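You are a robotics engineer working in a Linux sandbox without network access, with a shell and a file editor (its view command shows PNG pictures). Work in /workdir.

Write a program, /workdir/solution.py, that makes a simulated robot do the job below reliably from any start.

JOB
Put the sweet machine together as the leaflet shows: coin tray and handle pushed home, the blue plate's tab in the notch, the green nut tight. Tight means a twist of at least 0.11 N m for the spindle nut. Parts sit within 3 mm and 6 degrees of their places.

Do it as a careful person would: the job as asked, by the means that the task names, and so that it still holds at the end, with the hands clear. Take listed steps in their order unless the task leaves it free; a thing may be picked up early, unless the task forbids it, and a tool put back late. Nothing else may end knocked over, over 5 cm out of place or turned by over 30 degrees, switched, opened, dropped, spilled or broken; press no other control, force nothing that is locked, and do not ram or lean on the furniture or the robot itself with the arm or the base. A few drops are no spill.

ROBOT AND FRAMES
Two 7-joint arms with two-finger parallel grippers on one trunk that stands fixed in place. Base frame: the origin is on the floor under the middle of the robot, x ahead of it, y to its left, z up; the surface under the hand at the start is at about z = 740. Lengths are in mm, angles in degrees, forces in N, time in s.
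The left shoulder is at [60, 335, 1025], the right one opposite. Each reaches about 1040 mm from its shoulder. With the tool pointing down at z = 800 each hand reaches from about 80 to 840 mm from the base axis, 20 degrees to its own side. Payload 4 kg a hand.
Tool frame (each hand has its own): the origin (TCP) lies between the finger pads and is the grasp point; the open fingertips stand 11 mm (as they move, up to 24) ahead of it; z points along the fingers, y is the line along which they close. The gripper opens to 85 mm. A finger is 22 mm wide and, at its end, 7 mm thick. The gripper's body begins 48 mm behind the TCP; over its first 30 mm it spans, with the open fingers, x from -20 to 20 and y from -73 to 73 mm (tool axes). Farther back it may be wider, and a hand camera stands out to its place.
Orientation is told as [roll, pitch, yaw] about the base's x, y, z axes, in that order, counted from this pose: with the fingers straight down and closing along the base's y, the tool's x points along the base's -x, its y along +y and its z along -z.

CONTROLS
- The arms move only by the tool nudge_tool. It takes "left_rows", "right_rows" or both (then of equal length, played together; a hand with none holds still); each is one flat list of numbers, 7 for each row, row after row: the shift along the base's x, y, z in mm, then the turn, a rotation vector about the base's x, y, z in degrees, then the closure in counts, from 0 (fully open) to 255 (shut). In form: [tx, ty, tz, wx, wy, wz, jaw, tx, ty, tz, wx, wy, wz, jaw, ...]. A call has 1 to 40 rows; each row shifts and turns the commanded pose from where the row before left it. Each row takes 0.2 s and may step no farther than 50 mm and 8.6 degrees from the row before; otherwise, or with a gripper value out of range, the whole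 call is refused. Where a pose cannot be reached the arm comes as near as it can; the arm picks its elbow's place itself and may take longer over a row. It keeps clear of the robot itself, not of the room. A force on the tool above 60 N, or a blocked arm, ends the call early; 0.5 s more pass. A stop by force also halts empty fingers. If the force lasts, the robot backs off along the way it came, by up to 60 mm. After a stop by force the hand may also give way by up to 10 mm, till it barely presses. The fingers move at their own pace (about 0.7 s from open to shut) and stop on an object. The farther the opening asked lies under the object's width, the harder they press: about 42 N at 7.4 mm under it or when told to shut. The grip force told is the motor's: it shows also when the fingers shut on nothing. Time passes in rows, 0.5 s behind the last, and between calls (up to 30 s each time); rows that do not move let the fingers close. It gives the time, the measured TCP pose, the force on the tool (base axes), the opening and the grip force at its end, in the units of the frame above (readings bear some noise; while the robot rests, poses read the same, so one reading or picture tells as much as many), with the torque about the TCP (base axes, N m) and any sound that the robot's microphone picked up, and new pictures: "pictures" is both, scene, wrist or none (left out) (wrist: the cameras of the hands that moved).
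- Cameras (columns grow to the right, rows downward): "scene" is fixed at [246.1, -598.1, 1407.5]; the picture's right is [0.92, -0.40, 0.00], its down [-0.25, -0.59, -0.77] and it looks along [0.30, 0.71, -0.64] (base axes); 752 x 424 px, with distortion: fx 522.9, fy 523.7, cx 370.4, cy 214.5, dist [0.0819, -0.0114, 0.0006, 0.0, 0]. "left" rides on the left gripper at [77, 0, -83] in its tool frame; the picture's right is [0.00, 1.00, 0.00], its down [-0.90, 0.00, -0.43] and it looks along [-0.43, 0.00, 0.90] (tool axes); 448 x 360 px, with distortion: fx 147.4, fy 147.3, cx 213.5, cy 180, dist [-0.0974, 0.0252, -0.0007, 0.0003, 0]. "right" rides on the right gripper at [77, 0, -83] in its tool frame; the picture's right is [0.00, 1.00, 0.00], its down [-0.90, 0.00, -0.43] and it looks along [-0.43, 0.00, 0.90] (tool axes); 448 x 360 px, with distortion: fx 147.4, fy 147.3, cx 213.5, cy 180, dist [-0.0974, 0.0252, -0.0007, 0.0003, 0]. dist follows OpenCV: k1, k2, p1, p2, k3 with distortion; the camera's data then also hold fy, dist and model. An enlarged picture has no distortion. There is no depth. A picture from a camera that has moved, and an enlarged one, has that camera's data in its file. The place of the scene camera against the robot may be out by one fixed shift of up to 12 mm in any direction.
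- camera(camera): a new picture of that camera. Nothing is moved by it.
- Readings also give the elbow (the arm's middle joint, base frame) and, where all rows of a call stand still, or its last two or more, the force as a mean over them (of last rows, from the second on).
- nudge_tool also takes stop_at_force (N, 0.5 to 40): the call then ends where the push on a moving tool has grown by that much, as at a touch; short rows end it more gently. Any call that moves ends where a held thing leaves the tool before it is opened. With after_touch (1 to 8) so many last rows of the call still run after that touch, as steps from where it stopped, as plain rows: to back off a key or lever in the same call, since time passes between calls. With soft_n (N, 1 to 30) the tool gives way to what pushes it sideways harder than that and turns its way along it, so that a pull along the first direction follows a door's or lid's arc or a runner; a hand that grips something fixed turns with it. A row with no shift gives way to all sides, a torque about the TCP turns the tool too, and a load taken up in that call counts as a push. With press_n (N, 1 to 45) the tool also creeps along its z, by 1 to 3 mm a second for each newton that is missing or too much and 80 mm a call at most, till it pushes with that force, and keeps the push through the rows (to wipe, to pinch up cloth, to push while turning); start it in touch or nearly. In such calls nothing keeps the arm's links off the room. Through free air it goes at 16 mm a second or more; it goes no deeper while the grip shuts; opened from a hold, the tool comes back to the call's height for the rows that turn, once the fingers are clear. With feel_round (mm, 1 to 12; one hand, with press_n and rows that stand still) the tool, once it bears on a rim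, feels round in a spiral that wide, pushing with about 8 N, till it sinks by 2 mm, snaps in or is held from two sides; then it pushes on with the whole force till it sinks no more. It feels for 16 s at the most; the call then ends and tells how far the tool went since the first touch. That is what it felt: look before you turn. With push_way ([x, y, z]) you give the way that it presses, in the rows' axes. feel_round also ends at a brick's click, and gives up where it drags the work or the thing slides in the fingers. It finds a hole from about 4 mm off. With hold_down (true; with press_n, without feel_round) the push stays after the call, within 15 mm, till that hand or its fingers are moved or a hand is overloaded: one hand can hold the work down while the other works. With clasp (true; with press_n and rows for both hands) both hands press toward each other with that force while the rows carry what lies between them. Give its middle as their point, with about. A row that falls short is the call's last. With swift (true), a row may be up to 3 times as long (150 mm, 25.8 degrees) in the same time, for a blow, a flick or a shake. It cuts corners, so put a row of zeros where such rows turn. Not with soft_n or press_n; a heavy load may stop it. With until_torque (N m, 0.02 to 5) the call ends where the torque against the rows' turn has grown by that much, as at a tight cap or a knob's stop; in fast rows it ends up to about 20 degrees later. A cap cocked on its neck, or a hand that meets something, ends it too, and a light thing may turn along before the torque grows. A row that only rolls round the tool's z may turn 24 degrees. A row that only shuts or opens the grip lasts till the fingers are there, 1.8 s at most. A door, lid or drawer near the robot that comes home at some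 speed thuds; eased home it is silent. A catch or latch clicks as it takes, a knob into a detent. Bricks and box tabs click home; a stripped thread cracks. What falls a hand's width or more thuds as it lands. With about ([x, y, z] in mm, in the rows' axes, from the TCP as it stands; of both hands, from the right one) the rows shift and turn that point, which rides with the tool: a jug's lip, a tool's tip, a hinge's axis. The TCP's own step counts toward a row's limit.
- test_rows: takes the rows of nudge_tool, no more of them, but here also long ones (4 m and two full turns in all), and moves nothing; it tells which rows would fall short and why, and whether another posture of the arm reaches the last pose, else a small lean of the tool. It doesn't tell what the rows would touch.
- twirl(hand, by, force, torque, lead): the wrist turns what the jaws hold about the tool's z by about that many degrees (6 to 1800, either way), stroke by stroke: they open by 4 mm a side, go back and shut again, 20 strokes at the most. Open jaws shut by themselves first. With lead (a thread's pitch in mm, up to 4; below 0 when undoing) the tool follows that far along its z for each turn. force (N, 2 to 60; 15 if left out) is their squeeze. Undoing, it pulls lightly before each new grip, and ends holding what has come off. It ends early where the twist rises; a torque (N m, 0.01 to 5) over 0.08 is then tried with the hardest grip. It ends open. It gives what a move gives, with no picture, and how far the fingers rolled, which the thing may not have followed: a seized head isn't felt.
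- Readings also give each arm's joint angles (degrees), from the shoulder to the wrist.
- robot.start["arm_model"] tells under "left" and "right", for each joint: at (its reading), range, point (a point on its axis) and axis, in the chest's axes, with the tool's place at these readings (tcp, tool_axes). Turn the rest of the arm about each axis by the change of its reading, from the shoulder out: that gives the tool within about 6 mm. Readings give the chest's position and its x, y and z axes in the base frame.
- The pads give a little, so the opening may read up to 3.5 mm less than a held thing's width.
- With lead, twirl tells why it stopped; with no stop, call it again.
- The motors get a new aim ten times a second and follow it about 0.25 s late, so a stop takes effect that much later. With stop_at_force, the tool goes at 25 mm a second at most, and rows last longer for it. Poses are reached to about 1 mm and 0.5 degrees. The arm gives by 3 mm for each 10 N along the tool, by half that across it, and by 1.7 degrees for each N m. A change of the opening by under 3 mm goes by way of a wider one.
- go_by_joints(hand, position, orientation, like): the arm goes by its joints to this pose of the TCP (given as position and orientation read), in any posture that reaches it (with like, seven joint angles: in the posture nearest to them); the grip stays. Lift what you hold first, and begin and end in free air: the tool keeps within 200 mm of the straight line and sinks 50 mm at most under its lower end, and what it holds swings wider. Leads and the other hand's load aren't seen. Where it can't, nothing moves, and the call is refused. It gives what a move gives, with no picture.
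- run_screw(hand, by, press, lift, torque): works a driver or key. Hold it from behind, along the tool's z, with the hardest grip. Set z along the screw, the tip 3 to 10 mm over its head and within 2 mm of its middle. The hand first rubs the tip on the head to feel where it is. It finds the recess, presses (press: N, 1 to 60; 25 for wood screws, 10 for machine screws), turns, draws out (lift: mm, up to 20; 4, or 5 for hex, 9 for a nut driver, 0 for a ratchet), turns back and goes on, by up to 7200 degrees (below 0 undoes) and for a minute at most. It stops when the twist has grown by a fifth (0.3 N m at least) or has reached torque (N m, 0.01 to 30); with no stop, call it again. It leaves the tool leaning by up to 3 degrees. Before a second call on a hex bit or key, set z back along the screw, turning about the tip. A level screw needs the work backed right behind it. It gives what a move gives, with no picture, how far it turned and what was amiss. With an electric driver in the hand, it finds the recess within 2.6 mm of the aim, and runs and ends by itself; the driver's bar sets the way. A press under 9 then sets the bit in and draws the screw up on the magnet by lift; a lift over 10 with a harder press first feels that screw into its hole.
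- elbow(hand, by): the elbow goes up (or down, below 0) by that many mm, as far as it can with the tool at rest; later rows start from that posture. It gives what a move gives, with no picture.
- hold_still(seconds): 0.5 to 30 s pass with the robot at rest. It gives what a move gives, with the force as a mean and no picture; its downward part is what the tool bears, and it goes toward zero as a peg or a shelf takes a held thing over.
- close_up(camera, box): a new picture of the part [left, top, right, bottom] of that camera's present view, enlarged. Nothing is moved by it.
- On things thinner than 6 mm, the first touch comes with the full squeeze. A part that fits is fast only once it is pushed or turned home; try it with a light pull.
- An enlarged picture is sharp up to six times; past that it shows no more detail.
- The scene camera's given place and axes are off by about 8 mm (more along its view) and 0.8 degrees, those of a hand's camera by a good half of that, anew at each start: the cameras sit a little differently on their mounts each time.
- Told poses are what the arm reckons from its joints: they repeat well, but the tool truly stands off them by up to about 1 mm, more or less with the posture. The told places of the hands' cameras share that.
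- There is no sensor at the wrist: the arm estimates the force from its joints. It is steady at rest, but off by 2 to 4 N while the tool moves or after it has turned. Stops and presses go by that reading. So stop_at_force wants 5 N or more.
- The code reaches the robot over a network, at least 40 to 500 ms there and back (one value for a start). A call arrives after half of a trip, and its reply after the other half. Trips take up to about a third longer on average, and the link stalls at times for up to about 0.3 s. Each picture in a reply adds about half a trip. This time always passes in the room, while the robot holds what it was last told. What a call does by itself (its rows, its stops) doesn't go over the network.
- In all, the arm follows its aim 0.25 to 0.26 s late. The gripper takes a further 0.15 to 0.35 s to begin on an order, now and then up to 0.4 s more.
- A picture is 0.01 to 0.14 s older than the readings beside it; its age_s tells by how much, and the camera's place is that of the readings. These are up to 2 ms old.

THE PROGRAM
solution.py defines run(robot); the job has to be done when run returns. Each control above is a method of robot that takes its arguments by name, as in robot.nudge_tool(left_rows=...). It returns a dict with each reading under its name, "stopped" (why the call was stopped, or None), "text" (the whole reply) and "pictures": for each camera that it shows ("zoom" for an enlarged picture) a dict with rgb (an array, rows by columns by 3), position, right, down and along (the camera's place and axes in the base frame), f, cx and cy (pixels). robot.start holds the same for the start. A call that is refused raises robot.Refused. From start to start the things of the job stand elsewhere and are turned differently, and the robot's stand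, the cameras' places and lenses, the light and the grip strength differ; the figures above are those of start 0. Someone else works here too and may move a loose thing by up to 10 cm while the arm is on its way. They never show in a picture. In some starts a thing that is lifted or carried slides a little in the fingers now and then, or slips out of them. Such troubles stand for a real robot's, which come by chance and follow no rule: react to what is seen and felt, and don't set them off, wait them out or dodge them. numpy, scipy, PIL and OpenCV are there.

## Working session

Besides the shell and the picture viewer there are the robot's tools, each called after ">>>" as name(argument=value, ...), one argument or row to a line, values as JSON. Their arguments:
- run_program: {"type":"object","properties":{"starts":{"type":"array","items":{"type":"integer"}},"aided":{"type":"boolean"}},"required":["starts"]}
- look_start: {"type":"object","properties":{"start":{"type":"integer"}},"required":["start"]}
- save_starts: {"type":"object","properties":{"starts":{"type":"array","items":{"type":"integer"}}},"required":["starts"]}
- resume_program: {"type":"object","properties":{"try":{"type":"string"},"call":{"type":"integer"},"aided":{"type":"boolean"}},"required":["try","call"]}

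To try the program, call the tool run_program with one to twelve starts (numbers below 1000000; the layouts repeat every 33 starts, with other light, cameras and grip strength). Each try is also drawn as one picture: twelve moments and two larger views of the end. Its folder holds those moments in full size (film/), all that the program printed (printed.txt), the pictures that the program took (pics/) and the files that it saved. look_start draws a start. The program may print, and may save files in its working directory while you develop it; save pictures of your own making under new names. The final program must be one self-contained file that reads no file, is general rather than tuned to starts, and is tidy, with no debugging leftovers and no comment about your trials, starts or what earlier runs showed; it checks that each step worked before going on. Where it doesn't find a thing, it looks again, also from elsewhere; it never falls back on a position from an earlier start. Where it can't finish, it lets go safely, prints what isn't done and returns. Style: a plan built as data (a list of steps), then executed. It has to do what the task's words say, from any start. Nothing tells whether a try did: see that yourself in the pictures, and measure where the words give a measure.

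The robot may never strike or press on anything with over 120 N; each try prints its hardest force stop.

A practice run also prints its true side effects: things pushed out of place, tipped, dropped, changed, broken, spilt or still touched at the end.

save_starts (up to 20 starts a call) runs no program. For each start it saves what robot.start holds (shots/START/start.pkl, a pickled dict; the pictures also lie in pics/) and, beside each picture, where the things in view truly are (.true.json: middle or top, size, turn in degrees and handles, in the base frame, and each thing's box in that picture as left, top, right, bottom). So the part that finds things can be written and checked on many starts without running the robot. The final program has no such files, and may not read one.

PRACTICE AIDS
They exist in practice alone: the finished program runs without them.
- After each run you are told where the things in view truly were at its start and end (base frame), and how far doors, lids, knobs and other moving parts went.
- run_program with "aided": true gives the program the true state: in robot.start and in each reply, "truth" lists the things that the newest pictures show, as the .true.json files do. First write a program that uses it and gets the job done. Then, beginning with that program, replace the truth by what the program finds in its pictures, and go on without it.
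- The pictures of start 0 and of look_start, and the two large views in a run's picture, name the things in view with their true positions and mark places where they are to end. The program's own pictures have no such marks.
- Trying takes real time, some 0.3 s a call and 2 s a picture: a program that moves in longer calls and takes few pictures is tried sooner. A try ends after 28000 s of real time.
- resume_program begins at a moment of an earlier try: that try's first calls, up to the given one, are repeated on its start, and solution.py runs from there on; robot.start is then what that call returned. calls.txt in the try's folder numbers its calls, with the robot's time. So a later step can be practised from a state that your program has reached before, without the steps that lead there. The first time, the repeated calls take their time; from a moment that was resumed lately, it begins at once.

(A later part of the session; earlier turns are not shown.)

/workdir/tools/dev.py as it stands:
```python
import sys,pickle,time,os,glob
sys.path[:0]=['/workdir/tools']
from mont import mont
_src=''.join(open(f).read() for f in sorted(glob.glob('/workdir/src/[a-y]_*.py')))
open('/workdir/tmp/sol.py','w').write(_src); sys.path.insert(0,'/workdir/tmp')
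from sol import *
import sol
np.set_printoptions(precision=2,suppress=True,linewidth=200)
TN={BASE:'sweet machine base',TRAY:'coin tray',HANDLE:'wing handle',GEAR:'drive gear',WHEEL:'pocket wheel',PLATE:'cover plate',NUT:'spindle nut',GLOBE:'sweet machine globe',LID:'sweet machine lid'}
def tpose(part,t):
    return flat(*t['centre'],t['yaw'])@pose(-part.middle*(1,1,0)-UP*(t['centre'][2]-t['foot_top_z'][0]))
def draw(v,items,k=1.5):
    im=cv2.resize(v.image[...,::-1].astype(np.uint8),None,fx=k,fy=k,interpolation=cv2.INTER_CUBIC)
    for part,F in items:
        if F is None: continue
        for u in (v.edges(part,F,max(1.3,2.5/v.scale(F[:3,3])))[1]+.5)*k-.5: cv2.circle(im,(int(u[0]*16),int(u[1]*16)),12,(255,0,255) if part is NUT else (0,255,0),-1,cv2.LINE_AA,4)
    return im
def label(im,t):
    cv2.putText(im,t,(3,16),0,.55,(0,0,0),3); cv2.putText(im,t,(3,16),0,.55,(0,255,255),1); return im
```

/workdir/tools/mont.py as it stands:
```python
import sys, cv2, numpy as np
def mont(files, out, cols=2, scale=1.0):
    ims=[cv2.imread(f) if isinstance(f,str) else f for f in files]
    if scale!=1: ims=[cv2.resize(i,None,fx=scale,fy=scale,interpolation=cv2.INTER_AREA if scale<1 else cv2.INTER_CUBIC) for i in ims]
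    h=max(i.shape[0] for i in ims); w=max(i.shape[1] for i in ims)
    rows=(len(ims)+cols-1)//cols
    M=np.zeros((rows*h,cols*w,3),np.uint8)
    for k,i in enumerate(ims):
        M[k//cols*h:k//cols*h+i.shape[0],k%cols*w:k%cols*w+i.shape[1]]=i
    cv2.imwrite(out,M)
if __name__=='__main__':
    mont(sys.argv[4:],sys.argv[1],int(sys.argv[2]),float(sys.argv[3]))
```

```bash
cd /workdir && cat src/c_vision.py
```

```text
# ---------------------------------------------------------------- seeing

Sighting = namedtuple("Sighting", "score frame")
NOTHING = Sighting(0.0, None)
SURE = 0.72

# How far a pose may be from its guess: along x, y, z and about x, y, z.
ON_TABLE = (20, 20, 0.3, 0.02, 0.02, 20)
UPRIGHT = (20, 20, 6, 0.02, 0.02, 20)
ON_SPINDLE = (0.15, 0.15, 5, 2, 2, 20)
IN_FRONT = (0.5, 5, 0.1, 1, 0.1, 0.5)
HELD_FLAT = (3, 0.5, 3, 0.02, 5, 0.02)
HELD_ROUND = (3, 0.5, 3, 0.1, 5, 8)
MOUNT_PLAY = (5, 5, 8, 0.6, 0.6, 0.6)


class View:
    """An undistorted picture, its camera's pose, and the (shape, pose) pairs that hide things in it."""

    def __init__(self, picture, mount, screens=()):
        self.image = cv2.GaussianBlur(picture["rgb"].astype(np.float32), (0, 0), 0.8)
        self.focal, self.centre = picture["f"], np.array([picture["cx"], picture["cy"]]) - 0.5
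        self.camera = camera_pose(picture) @ mount
        self.screens = list(screens)

    def pixels(self, points):
        local = carry(inverse(self.camera), points)
        return local[..., :2] / np.maximum(local[..., 2:], 1) * self.focal + self.centre

    def scale(self, points):
        """Pixels per mm near these points."""
        return self.focal / max(np.mean(carry(inverse(self.camera), points)[..., 2]), 1)

    def on_level(self, pixels, height):
        rays = (pixels - self.centre) / self.focal @ self.camera[:3, :2].T + self.camera[:3, 2]
        return self.camera[:3, 3] + rays * (height - self.camera[2, 3]) / rays[..., 2:]

    def within(self, pixels):
        return np.all((pixels > 3) & (pixels < np.array(self.image.shape[1::-1]) - 4), -1)

    def shows(self, points):
        shown = self.within(self.pixels(points))
        for shape, frame in self.screens:
            back = inverse(frame)
            shown &= ~hidden_by(shape, carry(back, points), carry(back, self.camera[:3, 3]))
        return shown

    def edges(self, part, frame, pitch=1.3, coarse=False):
        """Points on a part's edges in sight, their pixels and the unit vectors across them."""
        eye = carry(inverse(frame), self.camera[:3, 3])
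        points, along = visible_edges(part.bulk if coarse else part.shape, eye, pitch, part.opaque)
        points, ahead = carry(frame, points), carry(frame, points + 0.1 * along)
        shown = self.shows(points)
        pixels = self.pixels(points[shown])
        return points[shown], pixels, unit(self.pixels(ahead[shown]) - pixels)[:, ::-1] * (1, -1)

    def nearest_edges(self, pixels, across, reach):
        """How far across each pixel the likeliest edge lies, and how distinct it is (0 to 1)."""
        steps = np.arange(-int(reach) - 3, int(reach) + 4)
        lines = pixels[:, None] + steps[:, None] * across[:, None]
        along = across[:, None, ::-1] * (1, -1)
        profile = np.mean([sample(self.image, lines + side * along) for side in (-1.5, 0, 1.5)], 0)
        slope = length(profile[:, 2:] - profile[:, :-2]) / 2
        before, here, after = slope[:, :-2], slope[:, 1:-1], slope[:, 2:]
        peaks = (here > before) & (here >= after) & (here > 2.5)
        peaks &= here > 0.3 * cv2.dilate(slope, np.ones((1, 9)))[:, 1:-1]
        offsets = np.where(peaks, steps[2:-2] + 0.5 * (before - after) / np.minimum(before - 2 * here + after, -1e-6), 0)
        best = np.arange(len(pixels)), np.argmax(peaks * here / (here + 10) * np.exp(-(offsets / reach) ** 2), 1)
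        return offsets[best], (peaks * here / (here + 6))[best]

    def edge_field(self, shrink):
        """For each pixel of a shrunk copy, a complex number: an edge's distinctness and twice its angle."""
        image = np.sqrt(cv2.resize(self.image, None, fx=shrink, fy=shrink, interpolation=cv2.INTER_AREA))
        field = np.sum((cv2.Sobel(image, -1, 1, 0) + 1j * cv2.Sobel(image, -1, 0, 1)) ** 2, -1)
        return field / (np.abs(field) + 6)


def camera_pose(picture):
    axes = Rotation.from_matrix(np.transpose([picture["right"], picture["down"], picture["along"]]))
    return pose(picture["position"], axes.as_rotvec(degrees=True))


def sample(image, pixels):
    return cv2.remap(image, pixels.astype(np.float32), None, cv2.INTER_LINEAR, borderMode=cv2.BORDER_REPLICATE)


def shifted(pivot, change):
    """The motion that shifts and turns a pivot frame by six numbers in its own axes."""
    return pivot @ pose(change[:3], change[3:6]) @ inverse(pivot)


def alignment(field, pixels, across):
    """For each pixel, from -1 to 1, how nearly an edge field runs as expected there."""
    found = sample(np.dstack([field.real, field.imag]), pixels[None])[0] @ (1, 1j)
    return (found * (across @ (1, -1j)) ** 2).real


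def agreement(view, part, frame):
    """How well the picture bears out a part's edges, in place and in direction; about 1 where it is right."""
    points, pixels, across = view.edges(part, frame)
    if len(points) < 30:
        return 0.0
    tolerance, shrink = max(0.8, 0.5 * view.scale(points)), min(1.0, 1 / view.scale(points))
    offsets, weights = view.nearest_edges(pixels, across, tolerance)
    in_place = (weights > 0) & (np.abs(offsets) < tolerance)
    in_direction = alignment(view.edge_field(shrink), (pixels + 0.5) * shrink - 0.5, across)
    return float(np.mean(in_place + in_direction) / 2 / part.clarity)


def fit(views, part, guess, spread, reaches, pivot=None):
    """Moves a guessed pose onto the pictures' edges, searching ever less far (reaches, in mm).

    With twelve numbers in spread, the last six let the camera move on its mount.
    Gives the pose and all the numbers' changes.
    """
    pivot = pose(guess[:3, 3]) if pivot is None else pivot
    stiffness = 1 / np.square(spread, dtype=float)
    change = np.zeros(len(spread))

    def placed(view, numbers):
        frame = shifted(pivot, numbers) @ guess
        return inverse(shifted(view.camera, numbers[6:])) @ frame if len(numbers) > 6 else frame

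    for reach in reaches:
        equations = []
        for view in views:
            frame = placed(view, change)
            points, pixels, across = view.edges(part, frame, max(1.3, reach / 1.5))
            if len(points) < 10:
                return guess, 0 * change
            scale = view.scale(points)
            span = max(1.5, reach * scale)
            offsets, weights = view.nearest_edges(pixels, across, span)
            own = carry(inverse(frame), points)
            slopes = [np.sum((view.pixels(carry(placed(view, change + step), own)) - pixels) * across, 1) / 0.01
                      for step in 0.01 * np.eye(len(change))]
            equations.append((np.transpose(slopes) / span, offsets / span, weights * (span / scale / 0.5) ** 2))
        slopes, offsets, weights = joined(equations)
        step = 0 * change
        for width in (0.6, 0.6, 0.6, 0.3, 0.3, 0.3, 0.3):
            weighted = slopes.T * weights / (1 + ((offsets - slopes @ step) / width) ** 2) ** 2
            step = np.linalg.solve(weighted @ slopes + np.diag(stiffness), weighted @ offsets - stiffness * change)
        change = change + step
    return shifted(pivot, change) @ guess, change


def best_fit(view, part, guesses, spread, pivot=None):
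    frames = [fit([view], part, guess, spread, reaches, pivot)[0]
              for guess in guesses for reaches in ((3, 2, 1.3, 0.8, 0.5), (1, 0.7, 0.5))]
    return max((Sighting(agreement(view, part, frame), frame) for frame in frames),
               key=lambda sighting: sighting.score, default=NOTHING)


def slide(view, part, guesses, reach):
    """Slides each guessed pose level, up to reach, to where its edges match; the best come first."""
    middle = carry(guesses[0], part.middle)
    shrink = min(1.0, 0.8 / view.scale(middle))
    span = int(reach * view.scale(middle) * shrink) + 1
    windows = np.lib.stride_tricks.sliding_window_view(np.pad(view.edge_field(shrink), span), (2 * span + 1,) * 2)
    found = []
    for guess in guesses:
        _, pixels, across = view.edges(part, guess, part.size / 12, coarse=shrink > 0.7)
        if len(pixels) >= 20:
            columns, rows = np.minimum((pixels * shrink).astype(int), np.array(windows.shape[1::-1]) - 1).T
            match = np.tensordot((across @ (1, -1j)) ** 2, windows[rows, columns], 1).real / len(pixels)
            shift = (np.array(cv2.minMaxLoc(np.ascontiguousarray(match))[3]) - span) / shrink
            middle = carry(guess, part.middle)
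            found.append(Sighting(match.max(), pose(view.on_level(view.pixels(middle) + shift, middle[2]) - middle) @ guess))
    return sorted(found, key=lambda sighting: -sighting.score)


def likeliest(view, part, guesses):
    """The few guessed poses whose edges match best where they are."""
    shrink = min(1.0, 0.8 / view.scale(guesses[0][:3, 3]))
    field = view.edge_field(shrink)

    def match(guess):
        _, pixels, across = view.edges(part, guess, part.size / 15)
        return np.sum(alignment(field, (pixels + 0.5) * shrink - 0.5, across)) / (len(pixels) + 20) if len(pixels) else 0

    return sorted(guesses, key=match)[-4:]


def turned(part, frame, swing, about):
    """A pose, turned in small steps up to swing either way about the upright through a point of the part."""
    pivot, swing = pose(carry(frame, about)), min(swing, part.period / 2)
    yaws = np.unique(np.linspace(-swing, swing, max(7, int(swing / 3.7) + 1)))
    return [shifted(pivot, (0, 0, 0, 0, 0, yaw)) @ frame for yaw in yaws]


def recognise(view, part, guess, reach, spread=ON_TABLE, swing=180):
    """Finds a part that is up to reach from a guessed pose and turned from it by up to swing."""
    rough = slide(view, part, turned(part, guess, swing, part.middle), reach)
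    guesses = [again.frame for first in rough[:3] for again in slide(view, part, [first.frame], reach / 3)]
    found = best_fit(view, part, guesses, spread)
    if part is BASE and swing > 45 and found.score:
        quarters = notch_behind(view, found.frame)
        return best_fit(view, part, quarters, spread) if len(quarters) == 1 else NOTHING
    return found


def notch_behind(view, frame):
    """Of a base pose's four quarter turns, those that have the notch where the chrome ring is or may be broken."""
    quarters = np.array([frame @ flat(yaw=yaw) for yaw in range(0, 360, 90)])
    points = np.array([carry(quarter, [(x, 51.4, RING_TOP) for x in (-4, 0, 4)]) for quarter in quarters])
    red, green, _ = sample(view.image, view.pixels(points)).mean(1).T + 8
    shown = view.shows(points[:, 1])
    broken = shown & (green / red < 0.75 * np.max(shown * green / red))
    return quarters[broken if broken.any() else ~shown]


CELL = 4.0
GRID = np.stack(np.meshgrid(np.arange(220, 940, CELL), np.arange(-520, 520, CELL), [TABLE], indexing="ij"), -1)[:, :, 0]


def colour_map(view, colour, height=0.0):
    """For each cell of the table, how nearly the picture shows this colour at a height over it."""
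    def tones(points):
        pixels = view.pixels(points)
        red, green, blue = np.moveaxis(np.log(sample(view.image, pixels) + 8), -1, 0)
        return np.stack([green, red - green, blue - green], -1), view.within(pixels)

    tone, inside = tones(GRID + height * UP)
    ahead = inside & (np.abs(GRID[..., 0] - 540) < 140) & (np.abs(GRID[..., 1] - 50) < 200)
    if not ahead.any():
        return np.zeros(inside.shape)
    tone = tone - np.median(tone[ahead], 0)
    low, high = np.transpose(colour)
    return inside * np.prod(1 - ramp(np.maximum(low - tone, tone - high), 0, np.array([0.2, 0.07, 0.07])), -1)


def ring_mean(cells, inner, outer):
    """For each cell, the mean over those between two distances from it."""
    steps = CELL * np.arange(-int(outer / CELL), int(outer / CELL) + 1)
    distances = np.hypot(steps, steps[:, None])
    ring = (distances >= inner) & (distances <= outer)
    return cv2.filter2D(cells.astype(float), -1, ring / ring.sum(), borderType=cv2.BORDER_CONSTANT)


def candidates(view, part):
    """Upright poses at the patches that have the part's colour and about its outline, likeliest first."""
    likeness = colour_map(view, part.colour, part.middle[2])
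    core = (0, 0.8 * part.radius) if part.opaque else (0.7 * part.radius, 1.1 * part.radius)
    ring = 1.1 * part.size, 1.3 * part.size + 10
    patches = ring_mean(likeness, *core) * (1 - ring_mean(likeness, *ring)) ** 2
    patches *= 0.3 + ring_mean(colour_map(view, BARE, part.middle[2]), *ring)
    peaks = (patches == cv2.dilate(patches, np.ones((int(1.5 * part.radius / CELL) | 1,) * 2))) & (patches > 0.03)
    found = []
    for cell in np.argwhere(peaks)[np.argsort(-patches[peaks])[:4 if part.period == 360 else 8]]:
        guesses = turned(part, pose(GRID[tuple(cell)] - part.middle * (1, 1, 0)), 180, part.middle)
        found += [Sighting(best.score * patches[tuple(cell)] ** 0.3, best.frame)
                  for best in slide(view, part, guesses, 0.7 * part.size)[:1]]
    return sorted(found, key=lambda sighting: -sighting.score)
```

```bash
cd /workdir && cat src/d_arm.py src/e_plan.py; cat src/z_dev.py tools/build.sh
```

```text
# ---------------------------------------------------------------- the arms

class Trouble(Exception):
    """Something that a step needs did not come about."""


UPPER_ARM, FOREARM, WRIST_TO_TCP = 420.8, 314.4, 309.5
NEAREST, FARTHEST = 265.0, 722.0


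def raised(frame, height):
    return pose(height * UP) @ frame


def at_height(frame, height):
    return raised(frame, height - frame[2, 3])


def heading_of(tool):
    """How far a tool is turned about the upright, whatever its lean."""
    return np.degrees(np.arctan2(tool[1, 0] + tool[0, 1], tool[0, 0] - tool[1, 1]))


def between(start, goal, step, winding=None, turn_step=7.5):
    """Tool poses along a straight line; on the way the tool turns about the upright by winding."""
    winding = wrap(heading_of(goal) - heading_of(start)) if winding is None else winding
    shift, lean = goal[:3, 3] - start[:3, 3], turn_of(flat(yaw=-winding) @ goal @ inverse(start))
    rows = int(max(length(shift) / step, np.hypot(winding, length(lean)) / turn_step)) + 1
    return [flat(*(start[:3, 3] + share * shift), share * winding) @ pose(turn=share * lean) @ pose(turn=turn_of(start))
            for share in np.arange(1, rows + 1) / rows]


class Arm:
    """One arm with its hand and camera: tool is the measured pose, aim the commanded one."""

    def __init__(self, robot, side):
        self.robot, self.side, self.outward = robot, side, 1 if side == "left" else -1
        self.shoulder = np.array([60.0, 335.0 * self.outward, 1025.0])
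        self.rest = pointing((470, 490 * self.outward, 1010))
        self.note(robot.start)
        self.aim, self.opening = self.tool, self.gap
        self.lens = robot.start["pictures"][side]
        self.bracket, self.mount = inverse(self.tool) @ camera_pose(self.lens), np.eye(4)

    def note(self, reply):
        turn = Rotation.from_euler("xyz", reply[self.side + "_orientation"], degrees=True)
        self.tool = pose(reply[self.side + "_position"], turn.as_rotvec(degrees=True)) @ pose(turn=(0, 180, 0))
        self.gap, self.joints = reply[self.side + "_finger_gap"], reply[self.side + "_joint angles"]
        self.twist = reply[self.side + "_ft_torque"][2]

    def wrist(self, tool):
        """From the shoulder to the middle of the wrist."""
        return tool[:3, 3] - WRIST_TO_TCP * tool[:3, 2] - self.shoulder

    def bearing(self, tool):
        x, y, _ = self.wrist(tool)
        return np.degrees(np.arctan2(y, x))

    def strain(self, tool):
        """How awkward a pose is for the arm; infinite where it is out of reach."""
        wrist = self.wrist(tool)
        distance, bearing = length(wrist), self.bearing(tool)
        roll = abs(wrap(heading_of(tool) - bearing))
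        if not NEAREST < distance < FARTHEST or roll > 145 or wrist[0] < 120:
            return np.inf
        slope = np.arcsin(wrist[2] / distance) - np.arccos(
            (FOREARM ** 2 + distance ** 2 - UPPER_ARM ** 2) / (2 * FOREARM * distance))
        bend = np.degrees(np.arccos(tool[:3, 2] @ (np.cos(slope) * around(bearing) + np.sin(slope) * UP)))
        if bend > 108:
            return np.inf
        return ramp(distance, 670, FARTHEST) + ramp(distance, 330, NEAREST) + ramp(roll, 60, 145) ** 2 + ramp(bend, 20, 0)

    def within_reach(self, tool):
        """The pose, shifted level as far as is needed to bring it within the arm's length."""
        x, y, z = self.wrist(tool)
        limits = np.sqrt(np.maximum(np.array([NEAREST, FARTHEST]) ** 2 - z ** 2, 0))
        return pose((np.clip(np.hypot(x, y), *limits) - np.hypot(x, y)) * around(self.bearing(tool))) @ tool

    def windings(self, goal):
        """The two ways to turn to a goal's heading; first that which leaves the last joint nearer its middle."""
        roll = -self.outward * (self.joints[6] + 0.5 * self.joints[4]) + self.bearing(self.tool) - self.bearing(goal)
        short = wrap(heading_of(goal) - heading_of(self.aim))
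        return sorted((short, short - np.copysign(360, short)), key=lambda winding: abs(roll + winding))

    def rows(self, start, path):
        jaw = int(np.clip(round(3 * (85 - self.opening)), 0, 255))
        return {self.side + "_rows": [
            float(number) for before, after in zip([start] + path, path)
            for number in (*(after[:3, 3] - before[:3, 3]), *turn_of(after @ inverse(before)), jaw)]}

    def can_follow(self, path):
        stride = len(path) // 40 + 1
        return "every row is in reach" in self.robot.test_rows(**self.rows(self.aim, path[::-stride][::-1]))

    def follow(self, path, **options):
        """Goes through tool poses, a row for each; gives why it stopped early, if it did."""
        for first in range(0, len(path), 40):
            piece = path[first:first + 40]
            reply = self.robot.nudge_tool(**self.rows(self.aim, piece), **options)
            self.note(reply)
            astray = length(self.tool[:3, 3] - piece[-1][:3, 3]) > 25 or length(turn_of(inverse(self.tool) @ piece[-1])) > 8
            self.aim = self.tool if reply["stopped"] or astray else piece[-1]
            if reply["stopped"] or astray:
                return reply["stopped"] or "the arm fell short"
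        return None

    def move(self, goal, step=20, **options):
        return self.follow(between(self.aim, goal, step) + [goal], **options)

    def repose(self, goal):
        """Goes to a pose in free air by the joints, in a posture with the wrist unwound."""
        bearing = self.bearing(goal)
        roll = -self.outward * wrap(heading_of(goal) - bearing)
        angles = Rotation.from_matrix((goal @ pose(turn=(0, 180, 0)))[:3, :3]).as_euler("xyz", degrees=True)
        self.note(self.robot.go_by_joints(hand=self.side, position=goal[:3, 3].tolist(), orientation=angles.tolist(),
                                          like=[float(-self.outward * bearing), 25, 0, 80, 0, 75, float(roll)]))
        self.aim = self.tool

    def settle(self, goal, way):
        """Comes up to a pose in free air along a way, and again with less left over to the side."""
        for _ in range(3):
            self.follow(between(self.aim, pose(-4 * way) @ goal, 5) + [pose(-back * way) @ goal for back in (4, 2, 0, 0)])
            left_over = goal[:3, 3] - self.tool[:3, 3]
            self.aim = pose(-left_over) @ goal
            if length(np.cross(left_over, way)) < 0.5:
                break

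    def open(self, opening):
        """Sets the fingers' opening; 0 shuts them with full force."""
        self.opening = opening
        self.follow([self.aim])

    def look(self, bounds, screens):
        picture = self.robot.close_up(camera=self.side, box=[float(edge) for edge in bounds])["pictures"]["zoom"]
        return View(picture, self.mount, [(finger_shape(self.gap, 1.5), self.tool), *screens])

    def look_wide(self):
        height, width = self.lens["rgb"].shape[:2]
        return self.look((self.lens["cx"] - 0.325 * width, 0, self.lens["cx"] + 0.325 * width, 0.65 * height), ())

    def look_at(self, point, radius, screens):
        """An enlarged view of a ball around a point."""
        local = carry(inverse(self.tool @ self.bracket @ self.mount), point)
        ray, size = local[:2] / local[2], np.array(self.lens["rgb"].shape[1::-1])
        bent = ray * np.polyval([*self.lens["dist"][1::-1], 1], ray @ ray)
        half = size * np.clip(radius * self.lens["f"] / local[2] / size[1], 1 / 12, 0.4)
        middle = np.clip(bent * self.lens["f"] + (self.lens["cx"], self.lens["cy"]), half, size - half)
        return self.look((*(middle - half), *(middle + half)), screens)


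# ---------------------------------------------------------------- choosing grasps and places

Grasp = namedtuple("Grasp", "cost arm grip spin")
Stand = namedtuple("Stand", "cost frame room blockers")

HOVER = 55.0
TALLEST_STRANGER = TABLE + 215
RUNS = {TRAY: 108.0, HANDLE: 22.0}
BASE_OUTLINE = [(-68, -68, 0), (-25, -94, 0), (25, -94, 0), (68, -68, 0), (68, 68, 0), (-68, 68, 0)]


def cells_of(points):
    return np.clip(np.round((points - GRID[0, 0])[..., :2] / CELL), 0, np.array(GRID.shape[:2]) - 1).astype(np.int32)


def cover(points):
    """The table's cells within the outline of these points."""
    return cv2.fillConvexPoly(np.zeros(GRID.shape[:2], np.uint8), cv2.convexHull(cells_of(points)[:, ::-1].copy()), 1) > 0


def depth_in(cells):
    return CELL * np.minimum(cv2.distanceTransform(cells.astype(np.uint8), cv2.DIST_L2, 5), 250)


def lookup(cells, points):
    return cells[tuple(np.moveaxis(cells_of(points), -1, 0))]


def glide(start, goal, number):
    """Level poses from one to another."""
    shift, turn = goal[:3, 3] - start[:3, 3], wrap(yaw_of(goal) - yaw_of(start))
    return [flat(*(start[:3, 3] + share * shift), yaw_of(start) + share * turn) for share in np.linspace(0, 1, number)]


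class Layout:
    """Where the parts are, where the table is bare, and where things of no concern to the job may stand."""

    def __init__(self, arms):
        self.arms, self.frames = arms, {}
        self.bare_depth, self.strange_depth = np.zeros(GRID.shape[:2]), np.full(GRID.shape[:2], 99.0)
        self.strange, self.work_area = self.strange_depth > 0, None

    def map_table(self, views):
        skins = [carry(frame, part.skin) for part, frame in self.frames.items()]
        under = np.any([cover(points) for points in skins], 0)
        hidden = np.any([cover(view.on_level(view.pixels(points), TABLE)) for view in views for points in skins], 0)
        bare = depth_in(~under) < 10
        for view in views:
            shade = np.log(sample(view.image, view.pixels(GRID)) + 8)
            even = cv2.morphologyEx(shade, cv2.MORPH_GRADIENT, np.ones((3, 3))).max(-1) < 0.22
            bare |= even & (colour_map(view, BARE) > 0.5)
        free = cv2.medianBlur((bare | (depth_in(~hidden) < 14)).astype(np.uint8), 5) > 0
        regions = cv2.connectedComponents((depth_in(free) > 12).astype(np.uint8))[1]
        free = depth_in(~np.isin(regions, regions[under & (regions > 0)])) < 14
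        if self.work_area is None:
            self.work_area = cover(np.vstack(skins + [arm.shoulder for arm in self.arms]))
        outside = depth_in(~self.work_area)
        self.strange = depth_in(~free) > CELL
        self.bare_depth = depth_in(free & (depth_in(~bare) < 10) & (outside < 45))
        self.strange_depth = depth_in(~(self.work_area | (free & bare))) + 0.3 * outside

    def screens(self, seen):
        return [(part.bulk, frame) for part, frame in self.frames.items() if part is not seen and part.opaque]

    def clearance(self, points, ignored=None):
        """How near points come to the parts, up to 40."""
        least = 40.0
        for part, frame in self.frames.items():
            near = points[length(points - carry(frame, part.middle)) < part.size + least]
            if part is not ignored and len(near):
                least = min(least, distance_to(part.bulk, carry(inverse(frame), near)).min())
        return least

    def straying(self, points):
        """How far low points reach in among things that are not the job's."""
        return lookup(self.strange_depth, points[points[:, 2] < TALLEST_STRANGER]).max(initial=0)

    def crowding(self, tool, opening, ignored=None):
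        """How cramped the hand is in a pose; infinite where it would touch."""
        points = carry(tool, hand_skin(opening))
        room = self.clearance(points, ignored)
        if room < 1.5 or points[:, 2].min() < TABLE - 1:
            return np.inf
        return 3 * ramp(room, 15, 0) ** 2 + self.straying(points) / 20

    def lifted_clear(self, path, body, low):
        """A path of the tool, raised so that the body it carries clears everything; if low, no sooner than need be."""
        allowed = max(self.straying(carry(end, body)) for end in (path[0], path[-1])) + 10
        ends, heights = (path[0][2, 3], path[-1][2, 3]), []
        for tool in path:
            for height in count(min(ends), 10):
                points = carry(at_height(tool, height), body)
                if points[:, 2].min() > TABLE + 20 and self.straying(points) <= allowed and self.clearance(points) > 18:
                    heights.append(height)
                    break
        if not low:
            return [at_height(tool, max(tool[2, 3], *heights)) for tool in path]
        heights = np.max([[ends[0]] + heights[:-1], heights, heights[1:] + [ends[1]]], 0)
        heights = np.minimum(np.maximum.accumulate(heights), np.maximum.accumulate(heights[::-1])[::-1])
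        return [at_height(tool, height) for tool, height in zip(path, heights)]

    def best_grasp(self, part, frame, route, favourite):
        """The easiest way to take a part from a pose along a route of poses, spun as its symmetry allows."""
        known, spins = {}, range(0, 360, max(part.period, 30))

        def cost(arm, tool, opening):
            key = arm.side, (np.round(tool, 2) + 0.0).tobytes()
            if key not in known:
                strain = max(arm.strain(tool), arm.strain(raised(tool, 25)))
                known[key] = strain if np.isinf(strain) else strain + self.crowding(tool, opening, part)
            return known[key]

        best = Grasp(np.inf, None, None, None)
        for arm, grip in product(self.arms, part.grips):
            taking = grip.cost + cost(arm, frame @ grip.tool, grip.opening) + 0.3 * (arm is not favourite)
            for spin in spins if taking < best.cost else ():
                tools = [goal @ flat(yaw=spin) @ grip.tool for goal in route]
                total = (taking + max(cost(arm, tool, grip.opening) for tool in tools)
                         + abs(wrap(heading_of(tools[0]) - heading_of(frame @ grip.tool))) / 360)
                if total < best.cost:
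                    best = Grasp(total, arm, grip, flat(yaw=spin))
        return best

    def free_spots(self, part, frame, kept_free):
        """Poses for a part on bare table, clear of the others and of the cells kept free; the handiest first."""
        taken = np.any([cover(carry(place, other.skin)) for other, place in self.frames.items() if other is not part], 0)
        room = np.minimum(np.minimum(depth_in(~taken), self.bare_depth), depth_in(~kept_free) + 9)
        middles, found = GRID[::3, ::3][room[::3, ::3] > 20], []
        for turn in (0, 30, -30, 60, -60, 90, -90) if part.period == 360 else (0,):
            upright = flat(yaw=turn + (-90 if part in (TRAY, HANDLE) else yaw_of(frame))) @ pose(-part.middle * (1, 1, 0))
            least = lookup(room, middles + carry(upright, part.skin)[:, None]).min(0, initial=99)
            costs = length((middles - frame[:3, 3])[:, :2]) / 150 + 3 * ramp(least, 35, 10) + abs(turn) / 90
            found += [(cost, middle, upright) for cost, middle in zip(costs[least > 10], middles[least > 10])]
        return [pose(middle) @ upright for _, middle, upright in sorted(found, key=lambda option: option[0])[:300]]

    def stand_strain(self, stand, part):
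        """How awkward a part is to put on, in its first grip, with the base standing so."""
        frame = pose(stand[:3, 3] + 25 * UP) if part is NUT else stand
        tools = [frame @ flat(y=-run) @ part.seat @ part.grips[0].tool for run in (RUNS.get(part, 0), 0)]
        return (min(max(arm.strain(tool) for tool in tools) for arm in self.arms) / 2
                + self.straying(carry(tools[0], hand_skin(32))) / 30)

    def best_stand(self, loose):
        """Where the base should stand for the next steps, the cells which that needs, and the parts in the way.

        While the tray is loose the front has to be free; after that the nut has to be in reach from straight above.
        """
        base = self.frames[BASE]
        options = [(0.0, base)] + [
            (1.5 + np.hypot(x, y) / 80 + abs(wrap(yaw - yaw_of(base))) / 120, flat(*(base[:3, 3] + (x, y, 0)), yaw))
            for x, y, yaw in product(range(-160, 61, 20), range(-120, 121, 20), (yaw_of(base), *range(-150, -29, 15)))]
        cells = {part: cover(carry(self.frames[part], part.skin)) for part in loose}
        best = Stand(np.inf, None, None, None)
        for cost, stand in sorted(options, key=lambda option: option[0]):
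            if cost >= best.cost:
                break
            slack = 0 if stand is base else 8
            nut_cost = self.stand_strain(pose((slack, 0, 0)) @ stand, NUT)
            if TRAY in loose:
                cost += min(nut_cost, 2.5) + self.stand_strain(stand, TRAY) + self.stand_strain(stand, HANDLE)
            else:
                cost += nut_cost + self.stand_strain(stand, HANDLE)
            if cost >= best.cost:
                continue
            lane, elbow_room = (cover(carry(stand, bar(half + slack, -run - slack, -60, 0, 1).corners)) & (TRAY in loose)
                                for half, run in ((41, 200), (75, 300)))
            poses = [base] + glide(flat(*stand[:3, 3], yaw_of(base)), stand, 9)
            swept = cover(np.vstack([carry(frame, BASE_OUTLINE) for frame in poses])) & (stand is not base)
            blockers = [part for part in loose if np.any(
                cells[part] & (swept if part is TRAY else swept | elbow_room if part in (GLOBE, LID) else swept | lane))]
            cost += sum(0.6 + (part.size / 55) ** 3 for part in blockers) + np.sum(self.strange & (swept | lane)) / 3
            if cost < best.cost and all(self.free_spots(part, self.frames[part], swept | lane) for part in blockers):
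                best = Stand(cost, stand, swept | lane, sorted(blockers, key=lambda part: -part.size))
        return best




# ---- development logging (not part of the final program)
import pickle as _pk, time as _tm, traceback as _tb
_S = dict(t=0, calls=0, depth=0, views=[], t0=_tm.time(), truth={}, job=None, troubles=0)
_TN = {BASE:'sweet machine base',TRAY:'coin tray',HANDLE:'wing handle',GEAR:'drive gear',WHEEL:'pocket wheel',PLATE:'cover plate',NUT:'spindle nut',GLOBE:'sweet machine globe',LID:'sweet machine lid'}
def _f(a, n=1): return '[' + ' '.join('%.*f' % (n, x) for x in np.ravel(a)) + ']'
def _P(F):
    if F is None: return 'None'
    return _f(F[:3,3]) + (' h%.1f t%.1f' % (heading_of(F), 180-lean_of(F)) if F[2,2] < 0 else ' y%.1f l%.1f' % (yaw_of(F), lean_of(F)))
def _s(a):
    if isinstance(a, Part): return a.name
    if isinstance(a, Arm): return a.side
    if isinstance(a, np.ndarray): return _P(a) if a.shape == (4,4) else _f(a) if a.size < 13 else 'arr'
    if isinstance(a, float): return '%.2f' % a
    if isinstance(a, Stand): return 'Stand(%.1f %s %s)' % (a.cost, _P(a.frame), _s(a.blockers))
    if isinstance(a, (list, tuple)): return '(' + ','.join(map(_s, a)) + ')' if len(a) < 8 else 'list%d' % len(a)
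    return str(a)[:90] if isinstance(a, (str, int, type(None), np.bool_)) else '.'
def _log(*a):
    with open('trace.txt', 'a') as f: print('%6.1f %4d %4d %s' % (_S['t'], _tm.time()-_S['t0'], _S['calls'], ' '*_S['depth']) + ' '.join(map(str, a)), file=f)
def _wrap(cls, name):
    fn = getattr(cls, name)
    def w(self, *a, **k):
        _log('>', name, *map(_s, a)); _S['depth'] += 1
        try: r = fn(self, *a, **k)
        except Trouble as e:
            if not hasattr(e, 'seen'): e.seen = 1; _log('TROUBLE', e); _S['troubles'] += 1
            raise
        finally: _S['depth'] -= 1
        if r is not None: _log('<', name, _s(r))
        if name == 'measure_load':
            d = self.load.held @ self.load.grasp.grip.tool; _log('  HELD', self.load.part.name, _f(self.load.held[:3,3]-inverse(self.load.grasp.grip.tool)[:3,3], 2), _f(turn_of(d)))
        return r
    setattr(cls, name, w)
for _n in [n for n in vars(Assembly) if not n.startswith('_') and n not in ('use','checked','view_of','place','route','fitting_grasp','search','tool_at','seat')]: _wrap(Assembly, _n)
for _n in ('best_stand',): _wrap(Layout, _n)
PLAN = [st._replace(action=getattr(Assembly, st.action.__name__)) for st in PLAN]
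_vi = View.__init__
def _vinit(self, picture, mount, screens=()):
    _vi(self, picture, mount, screens); self.n = len(_S['views']); j = _S['job']
    _S['views'].append(dict(pic={**picture, 'rgb': cv2.imencode('.png', picture['rgb'])[1]}, mount=mount, tool=j.arm.tool, gap=j.arm.gap, side=j.arm.side, fits=[], t=_S['t'],
        frames={p.name: F.copy() for p, F in j.frames.items()}, load=j.load and (j.load.part.name, j.load.held, j.load.grasp.grip.tool), truth=dict(_S['truth'])))
View.__init__ = _vinit
_bf = best_fit
def best_fit(view, part, guesses, spread, pivot=None):
    r = _bf(view, part, guesses, spread, pivot)
    _S['views'][view.n]['fits'].append((part.name, r.score, r.frame, guesses[0] if len(guesses) else None, spread))
    t = _S['truth'].get(_TN[part]); e = ''
    if t and r.frame is not None: e = 'TRUE d%s y%.0f l%.0f' % (_f(carry(r.frame, part.middle*(1,1,0))[:2]-t['centre'][:2]), t['yaw'], t['tilt']) + ' z%.0f' % t['foot_top_z'][0]
    _log('  FIT v%d' % view.n, part.name, '%.2f' % r.score, _P(r.frame), 'n%d' % len(guesses), e)
    return r
_ft = fit
def fit(views, part, guess, spread, reaches, pivot=None):
    r = _ft(views, part, guess, spread, reaches, pivot)
    if len(spread) > 6: _log('  MOUNT', _f(r[1], 2))
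    return r
class _Robot:
    def __init__(self, r): self.r = r; self.start = r.start; self.Refused = r.Refused
    def __getattr__(self, name):
        def call(**k):
            try: r = getattr(self.r, name)(**k)
            except self.r.Refused as e: _log('REFUSED', name, e); raise
            _S['calls'] += 1; _S['t'] = r.get('t', _S['t'])
            if r.get('truth'): _S['truth'].update({t['name']: t for t in r['truth']})
            if name == 'test_rows' and 'every row is in reach' not in r: _log('  TEST', r['text'][:260].replace('\n', ' '))
            if name in ('nudge_tool', 'go_by_joints', 'hold_still'):
                h = k.get('hand') or ('left' if 'left_rows' in k else 'right' if 'right_rows' in k else _S['job'].arm.side); rows = np.reshape(k.get(h+'_rows', []), (-1, 7))
                x = [(q, r[q]) for q in r if not q.startswith(('stopped','left_','right_','chest','right joints','left joints')) and q not in ('text','pictures','truth','t')]
                _log('  .', name[0], h[0], len(rows), _f(rows[:, :3].sum(0)), {q: v for q, v in k.items() if 'rows' not in q and np.size(v) == 1} or '', '->', _f(r[h+'_position']), _f(r[h+'_orientation']), 'e', _f(np.array(r[h+'_position'])-_S['job'].arms[h].aim[:3,3]-rows[:, :3].sum(0)), 'F', _f(r[h+'_ft_force'], 0), 'Tz', r[h+'_ft_torque'][2], 'g', r[h+'_finger_gap'], '%.0f' % r[h+'_gripper_force'], 'q', _f(r[h+'_joint angles'], 0), (r['stopped'] or '')[11:100], x or '')
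            return r
        return call
_ai = Assembly.__init__
def _ainit(self, robot): _S['job'] = self; _ai(self, robot)
Assembly.__init__ = _ainit
_run = run
def run(robot):
    try: _run(_Robot(robot))
    except Exception: _log(_tb.format_exc()); print(_tb.format_exc()[-700:])
    finally:
        L = _S['job'].layout
        _pk.dump(dict(views=_S['views'], maps=(L.bare_depth, L.strange_depth, L.strange)), open('views.pkl', 'wb')); print('t', _S['t'], 'real', round(_tm.time()-_S['t0']), 'views', len(_S['views']))
#!/bin/bash
cd /workdir; cat src/[a-y]_*.py > solution.py
if [ "$1" != final ]; then cat src/z_dev.py >> solution.py; [ -n "$1" ] && echo -e "$1" >> solution.py; fi
python3 -c "import solution"; rm -rf __pycache__
```

View /workdir/start0/pics/000_scene.png

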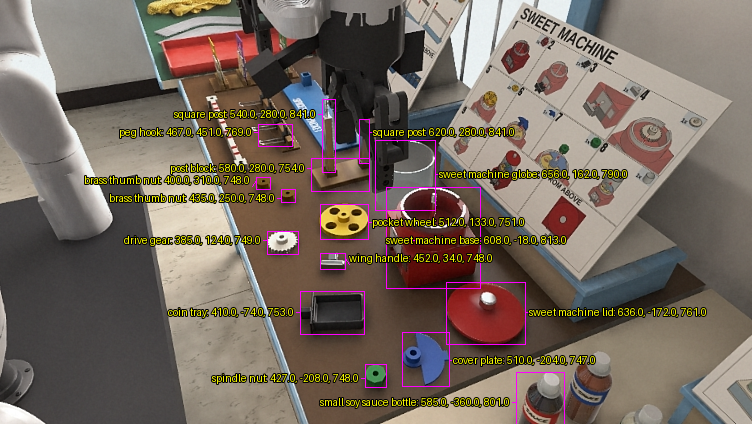

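```bash
cd /workdir && ls; ls runs | tail -12; cat tools/ed.py tools/sum.sh tools/tr.sh tools/sv.py tools/t6.py | head -150; nproc
```

```text
exp
pics
runs
shots
solution.py
src
start0
tmp
tools
028_start0
028_start1
028_start2
028_start3
028_start4
028_start5
029_start13
029_start15
029_start2
029_start4
029_start6
029_start8
class F:
    def __init__(s,n): import glob; s.p=glob.glob(f'/workdir/src/{n}_*.py')[0]; s.s=open(s.p).read()
    def r(s,a,b):
        assert s.s.count(a)>=1,('missing',a); s.s=s.s.replace(a,b); s.w(); return s
    def cut(s,a,b,new):
        i=s.s.index(a); j=s.s.index(b,i+1) if b else len(s.s); s.s=s.s[:i]+new+s.s[j:]; s.w(); return s
    def w(s): open(s.p,'w').write(s.s)
#!/bin/bash
# sum.sh RUNNO [pattern]: key lines of all traces of a run
for r in /workdir/runs/$1*; do echo "== $(basename $r)"; grep -E "${2:-TROUBLE|TEST|sound|REFUSED|Error|> drag|> shift_aside}" $r/trace.txt | cut -c1-7,13- | sed -E 's/ +/ /g; s/ q \[[^]]*\]//; s/\.0([] ])/\1/g' | cut -c1-${3:-200}; done
#!/bin/bash
# tr.sh run t0 t1 [q]: part of a trace
awk -v a=$2 -v b=$3 '$1>=a && $1<=b' /workdir/runs/$1/trace.txt | grep -v "> measure\|< measure\|> travel\|> offset" | cut -c1-7,13- | sed -E "s/ +/ /g; s/the commanded pose.*//; s/the force on the tool changed by.*/FORCE/; s/'stop_at_force': /saf/; s/\.0([] ])/\1/g" | if [ -z "$4" ]; then sed -E 's/ q \[[^]]*\]//'; else cat; fi | cut -c1-210
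# sv.py run views... : overlays of logged fits
from dev import *
PN={p.name:p for p in PARTS}
def load(run):
    D=pickle.load(open(glob.glob(f'/workdir/runs/{run}/views.pkl')[0],'rb')); return D['views']
def view(d,skip=None):
    pic={**d['pic'],'rgb':cv2.imdecode(d['pic']['rgb'],1)}
    sc=[(finger_shape(d['gap'],1.5),d['tool'])]
    seen=skip or (d['fits'][0][0] if d['fits'] else None)
    if seen:
        sc+=[(PN[n].bulk,F) for n,F in d['frames'].items() if n!=seen and n!='globe']
        if d['load'] and d['load'][0] not in(seen,'globe'): sc.append((PN[d['load'][0]].bulk,d['tool']@d['load'][1]))
    return View(pic,d['mount'],sc)
if __name__=='__main__':
    ims=[];raw=False
    for a in sys.argv[1:]:
        if a=='raw': raw=not raw
        elif 'start' in a: V=load(a)
        else:
            for i in range(int(a.split('-')[0]),int(a.split('-')[-1])+1):
                d=V[i]; v=view(d); f=d['fits'][-1:] 
                ims.append(label(draw(v,[] if raw else [(PN[x[0]],x[2]) for x in f],1),'v%d %s'%(i,' '.join('%s %.2f'%x[:2] for x in f))))
    mont(ims,'/workdir/tmp/a.png',min(len(ims),4 if len(ims)!=6 else 3),1 if len(ims)<=6 else .8)
# held tray/handle: constrained vs free fits from the nominal grasp
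from sv import *
for r in sorted(sum([glob.glob(f'/workdir/runs/{a}*/views.pkl') for a in sys.argv[2:]],[])):
    V=pickle.load(open(r,'rb'))['views']; nom=None; out=[]
    for i,d in enumerate(V):
        if not d['load']: nom=None; continue
        if nom is None: nom=d['load'][1]; k=0
        if d['load'][0].endswith(sys.argv[1]) and d['fits'] and d['fits'][0][0]==d['load'][0] and k<2:
            k+=1
            p=PN[d['load'][0]]; v=view(d); g=[g for g in p.grips if np.allclose(g.tool,d['load'][2],atol=2)][0]
            b=d['tool']@nom; piv=b@g.pivot
            a=best_fit(v,p,[b],(3,.5,.02,.02,.02,.02),piv); f=best_fit(v,p,[b,a.frame],HELD_FLAT,piv)
            D=lambda s: inverse(piv)@s.frame@g.pivot
            t=[t for n,t in d['truth'].items() if n.endswith(p.name)][0]
            out.append('v%d %.2f x%.1f | %.2f x%.1f z%.1f p%.1f | dz%.0f'%(i,a.score,D(a)[0,3],f.score,D(f)[0,3],D(f)[2,3],turn_of(D(f))[1],t['centre'][2]-carry(b,p.middle)[2]))
    print(r.split('/')[3].replace('_start','/'),' ;; '.join(out))
2
```

```bash
cd /workdir/tools && grep -E "TROUBLE|FIT.*base" ../runs/029_start2/trace.txt | cut -c1-7,13-150 | sed -E 's/ +/ /g' | head -40; cat dev.py | head -60
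```

```text
 31.5 16 FIT v7 base 1.18 [744.3 87.0 745.1] y89.2 l0.0 n3 TRUE d[4.3 -2.1] y90 l0 z740
 31.5 16 FIT v7 base 1.18 [744.3 87.0 745.1] y89.2 l0.0 n1 TRUE d[4.3 -2.2] y90 l0 z740
 126.0 71 FIT v30 base 1.11 [739.9 88.8 739.9] y-0.4 l0.0 n3 TRUE d[-9.2 -9.2] y90 l0 z740
 126.0 71 FIT v30 base 1.18 [739.9 88.7 739.9] y89.6 l0.0 n1 TRUE d[-0.1 -0.3] y90 l0 z740
 171.6 93 FIT v38 base 1.19 [739.9 89.1 740.3] y89.6 l0.0 n3 TRUE d[-0.1 0.1] y90 l0 z740
 195.2 102 FIT v39 base 1.21 [701.9 116.4 740.2] y-39.8 l0.0 n3 TRUE d[0.1 -0.6] y-39 l0 z740
 272.9 141 FIT v47 base 0.29 [723.3 130.5 740.1] y-33.5 l0.0 n3 TRUE d[-28.7 19.0] y-40 l0 z740
 272.9 143 FIT v49 base 1.11 [752.9 110.7 739.9] y50.2 l0.0 n3 TRUE d[12.9 0.9] y-40 l0 z740
 272.9 143 TROUBLE the base is not where it was
 294.0 153 FIT v52 base 0.26 [719.7 128.0 740.4] y-33.8 l0.0 n3 TRUE d[-32.3 16.5] y-40 l0 z740
 294.0 155 FIT v54 base 1.16 [752.2 110.4 740.3] y50.6 l0.0 n3 TRUE d[12.1 0.7] y-40 l0 z740
 294.0 155 TROUBLE the base is not where it was
 305.9 160 FIT v55 base 0.23 [719.8 127.8 739.9] y-33.7 l0.0 n3 TRUE d[-32.2 16.3] y-40 l0 z740
 305.9 162 FIT v57 base 1.12 [752.3 110.3 740.4] y50.4 l0.0 n3 TRUE d[12.2 0.6] y-40 l0 z740
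 305.9 162 TROUBLE the base is not where it was
 317.1 167 FIT v58 base 0.29 [728.9 129.1 740.0] y-40.7 l0.0 n3 TRUE d[-24.0 18.3] y-40 l0 z740
 317.1 169 FIT v60 base 1.12 [752.2 110.5 740.3] y50.6 l0.0 n3 TRUE d[12.2 0.8] y-40 l0 z740
 317.1 169 TROUBLE the base is not where it was
import sys,pickle,time,os,glob
sys.path[:0]=['/workdir/tools']
from mont import mont
_src=''.join(open(f).read() for f in sorted(glob.glob('/workdir/src/[a-y]_*.py')))
open('/workdir/tmp/sol.py','w').write(_src); sys.path.insert(0,'/workdir/tmp')
from sol import *
import sol
np.set_printoptions(precision=2,suppress=True,linewidth=200)
TN={BASE:'sweet machine base',TRAY:'coin tray',HANDLE:'wing handle',GEAR:'drive gear',WHEEL:'pocket wheel',PLATE:'cover plate',NUT:'spindle nut',GLOBE:'sweet machine globe',LID:'sweet machine lid'}
def tpose(part,t):
    return flat(*t['centre'],t['yaw'])@pose(-part.middle*(1,1,0)-UP*(t['centre'][2]-t['foot_top_z'][0]))
def draw(v,items,k=1.5):
    im=cv2.resize(v.image[...,::-1].astype(np.uint8),None,fx=k,fy=k,interpolation=cv2.INTER_CUBIC)
    for part,F in items:
        if F is None: continue
        for u in (v.edges(part,F,max(1.3,2.5/v.scale(F[:3,3])))[1]+.5)*k-.5: cv2.circle(im,(int(u[0]*16),int(u[1]*16)),12,(255,0,255) if part is NUT else (0,255,0),-1,cv2.LINE_AA,4)
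    return im
def label(im,t):
    cv2.putText(im,t,(3,16),0,.55,(0,0,0),3); cv2.putText(im,t,(3,16),0,.55,(0,255,255),1); return im
```

```bash
cd /workdir/tools && python3 sv.py 029_start2 raw 7 30 48 49 && echo ok
```

```text
ok
```

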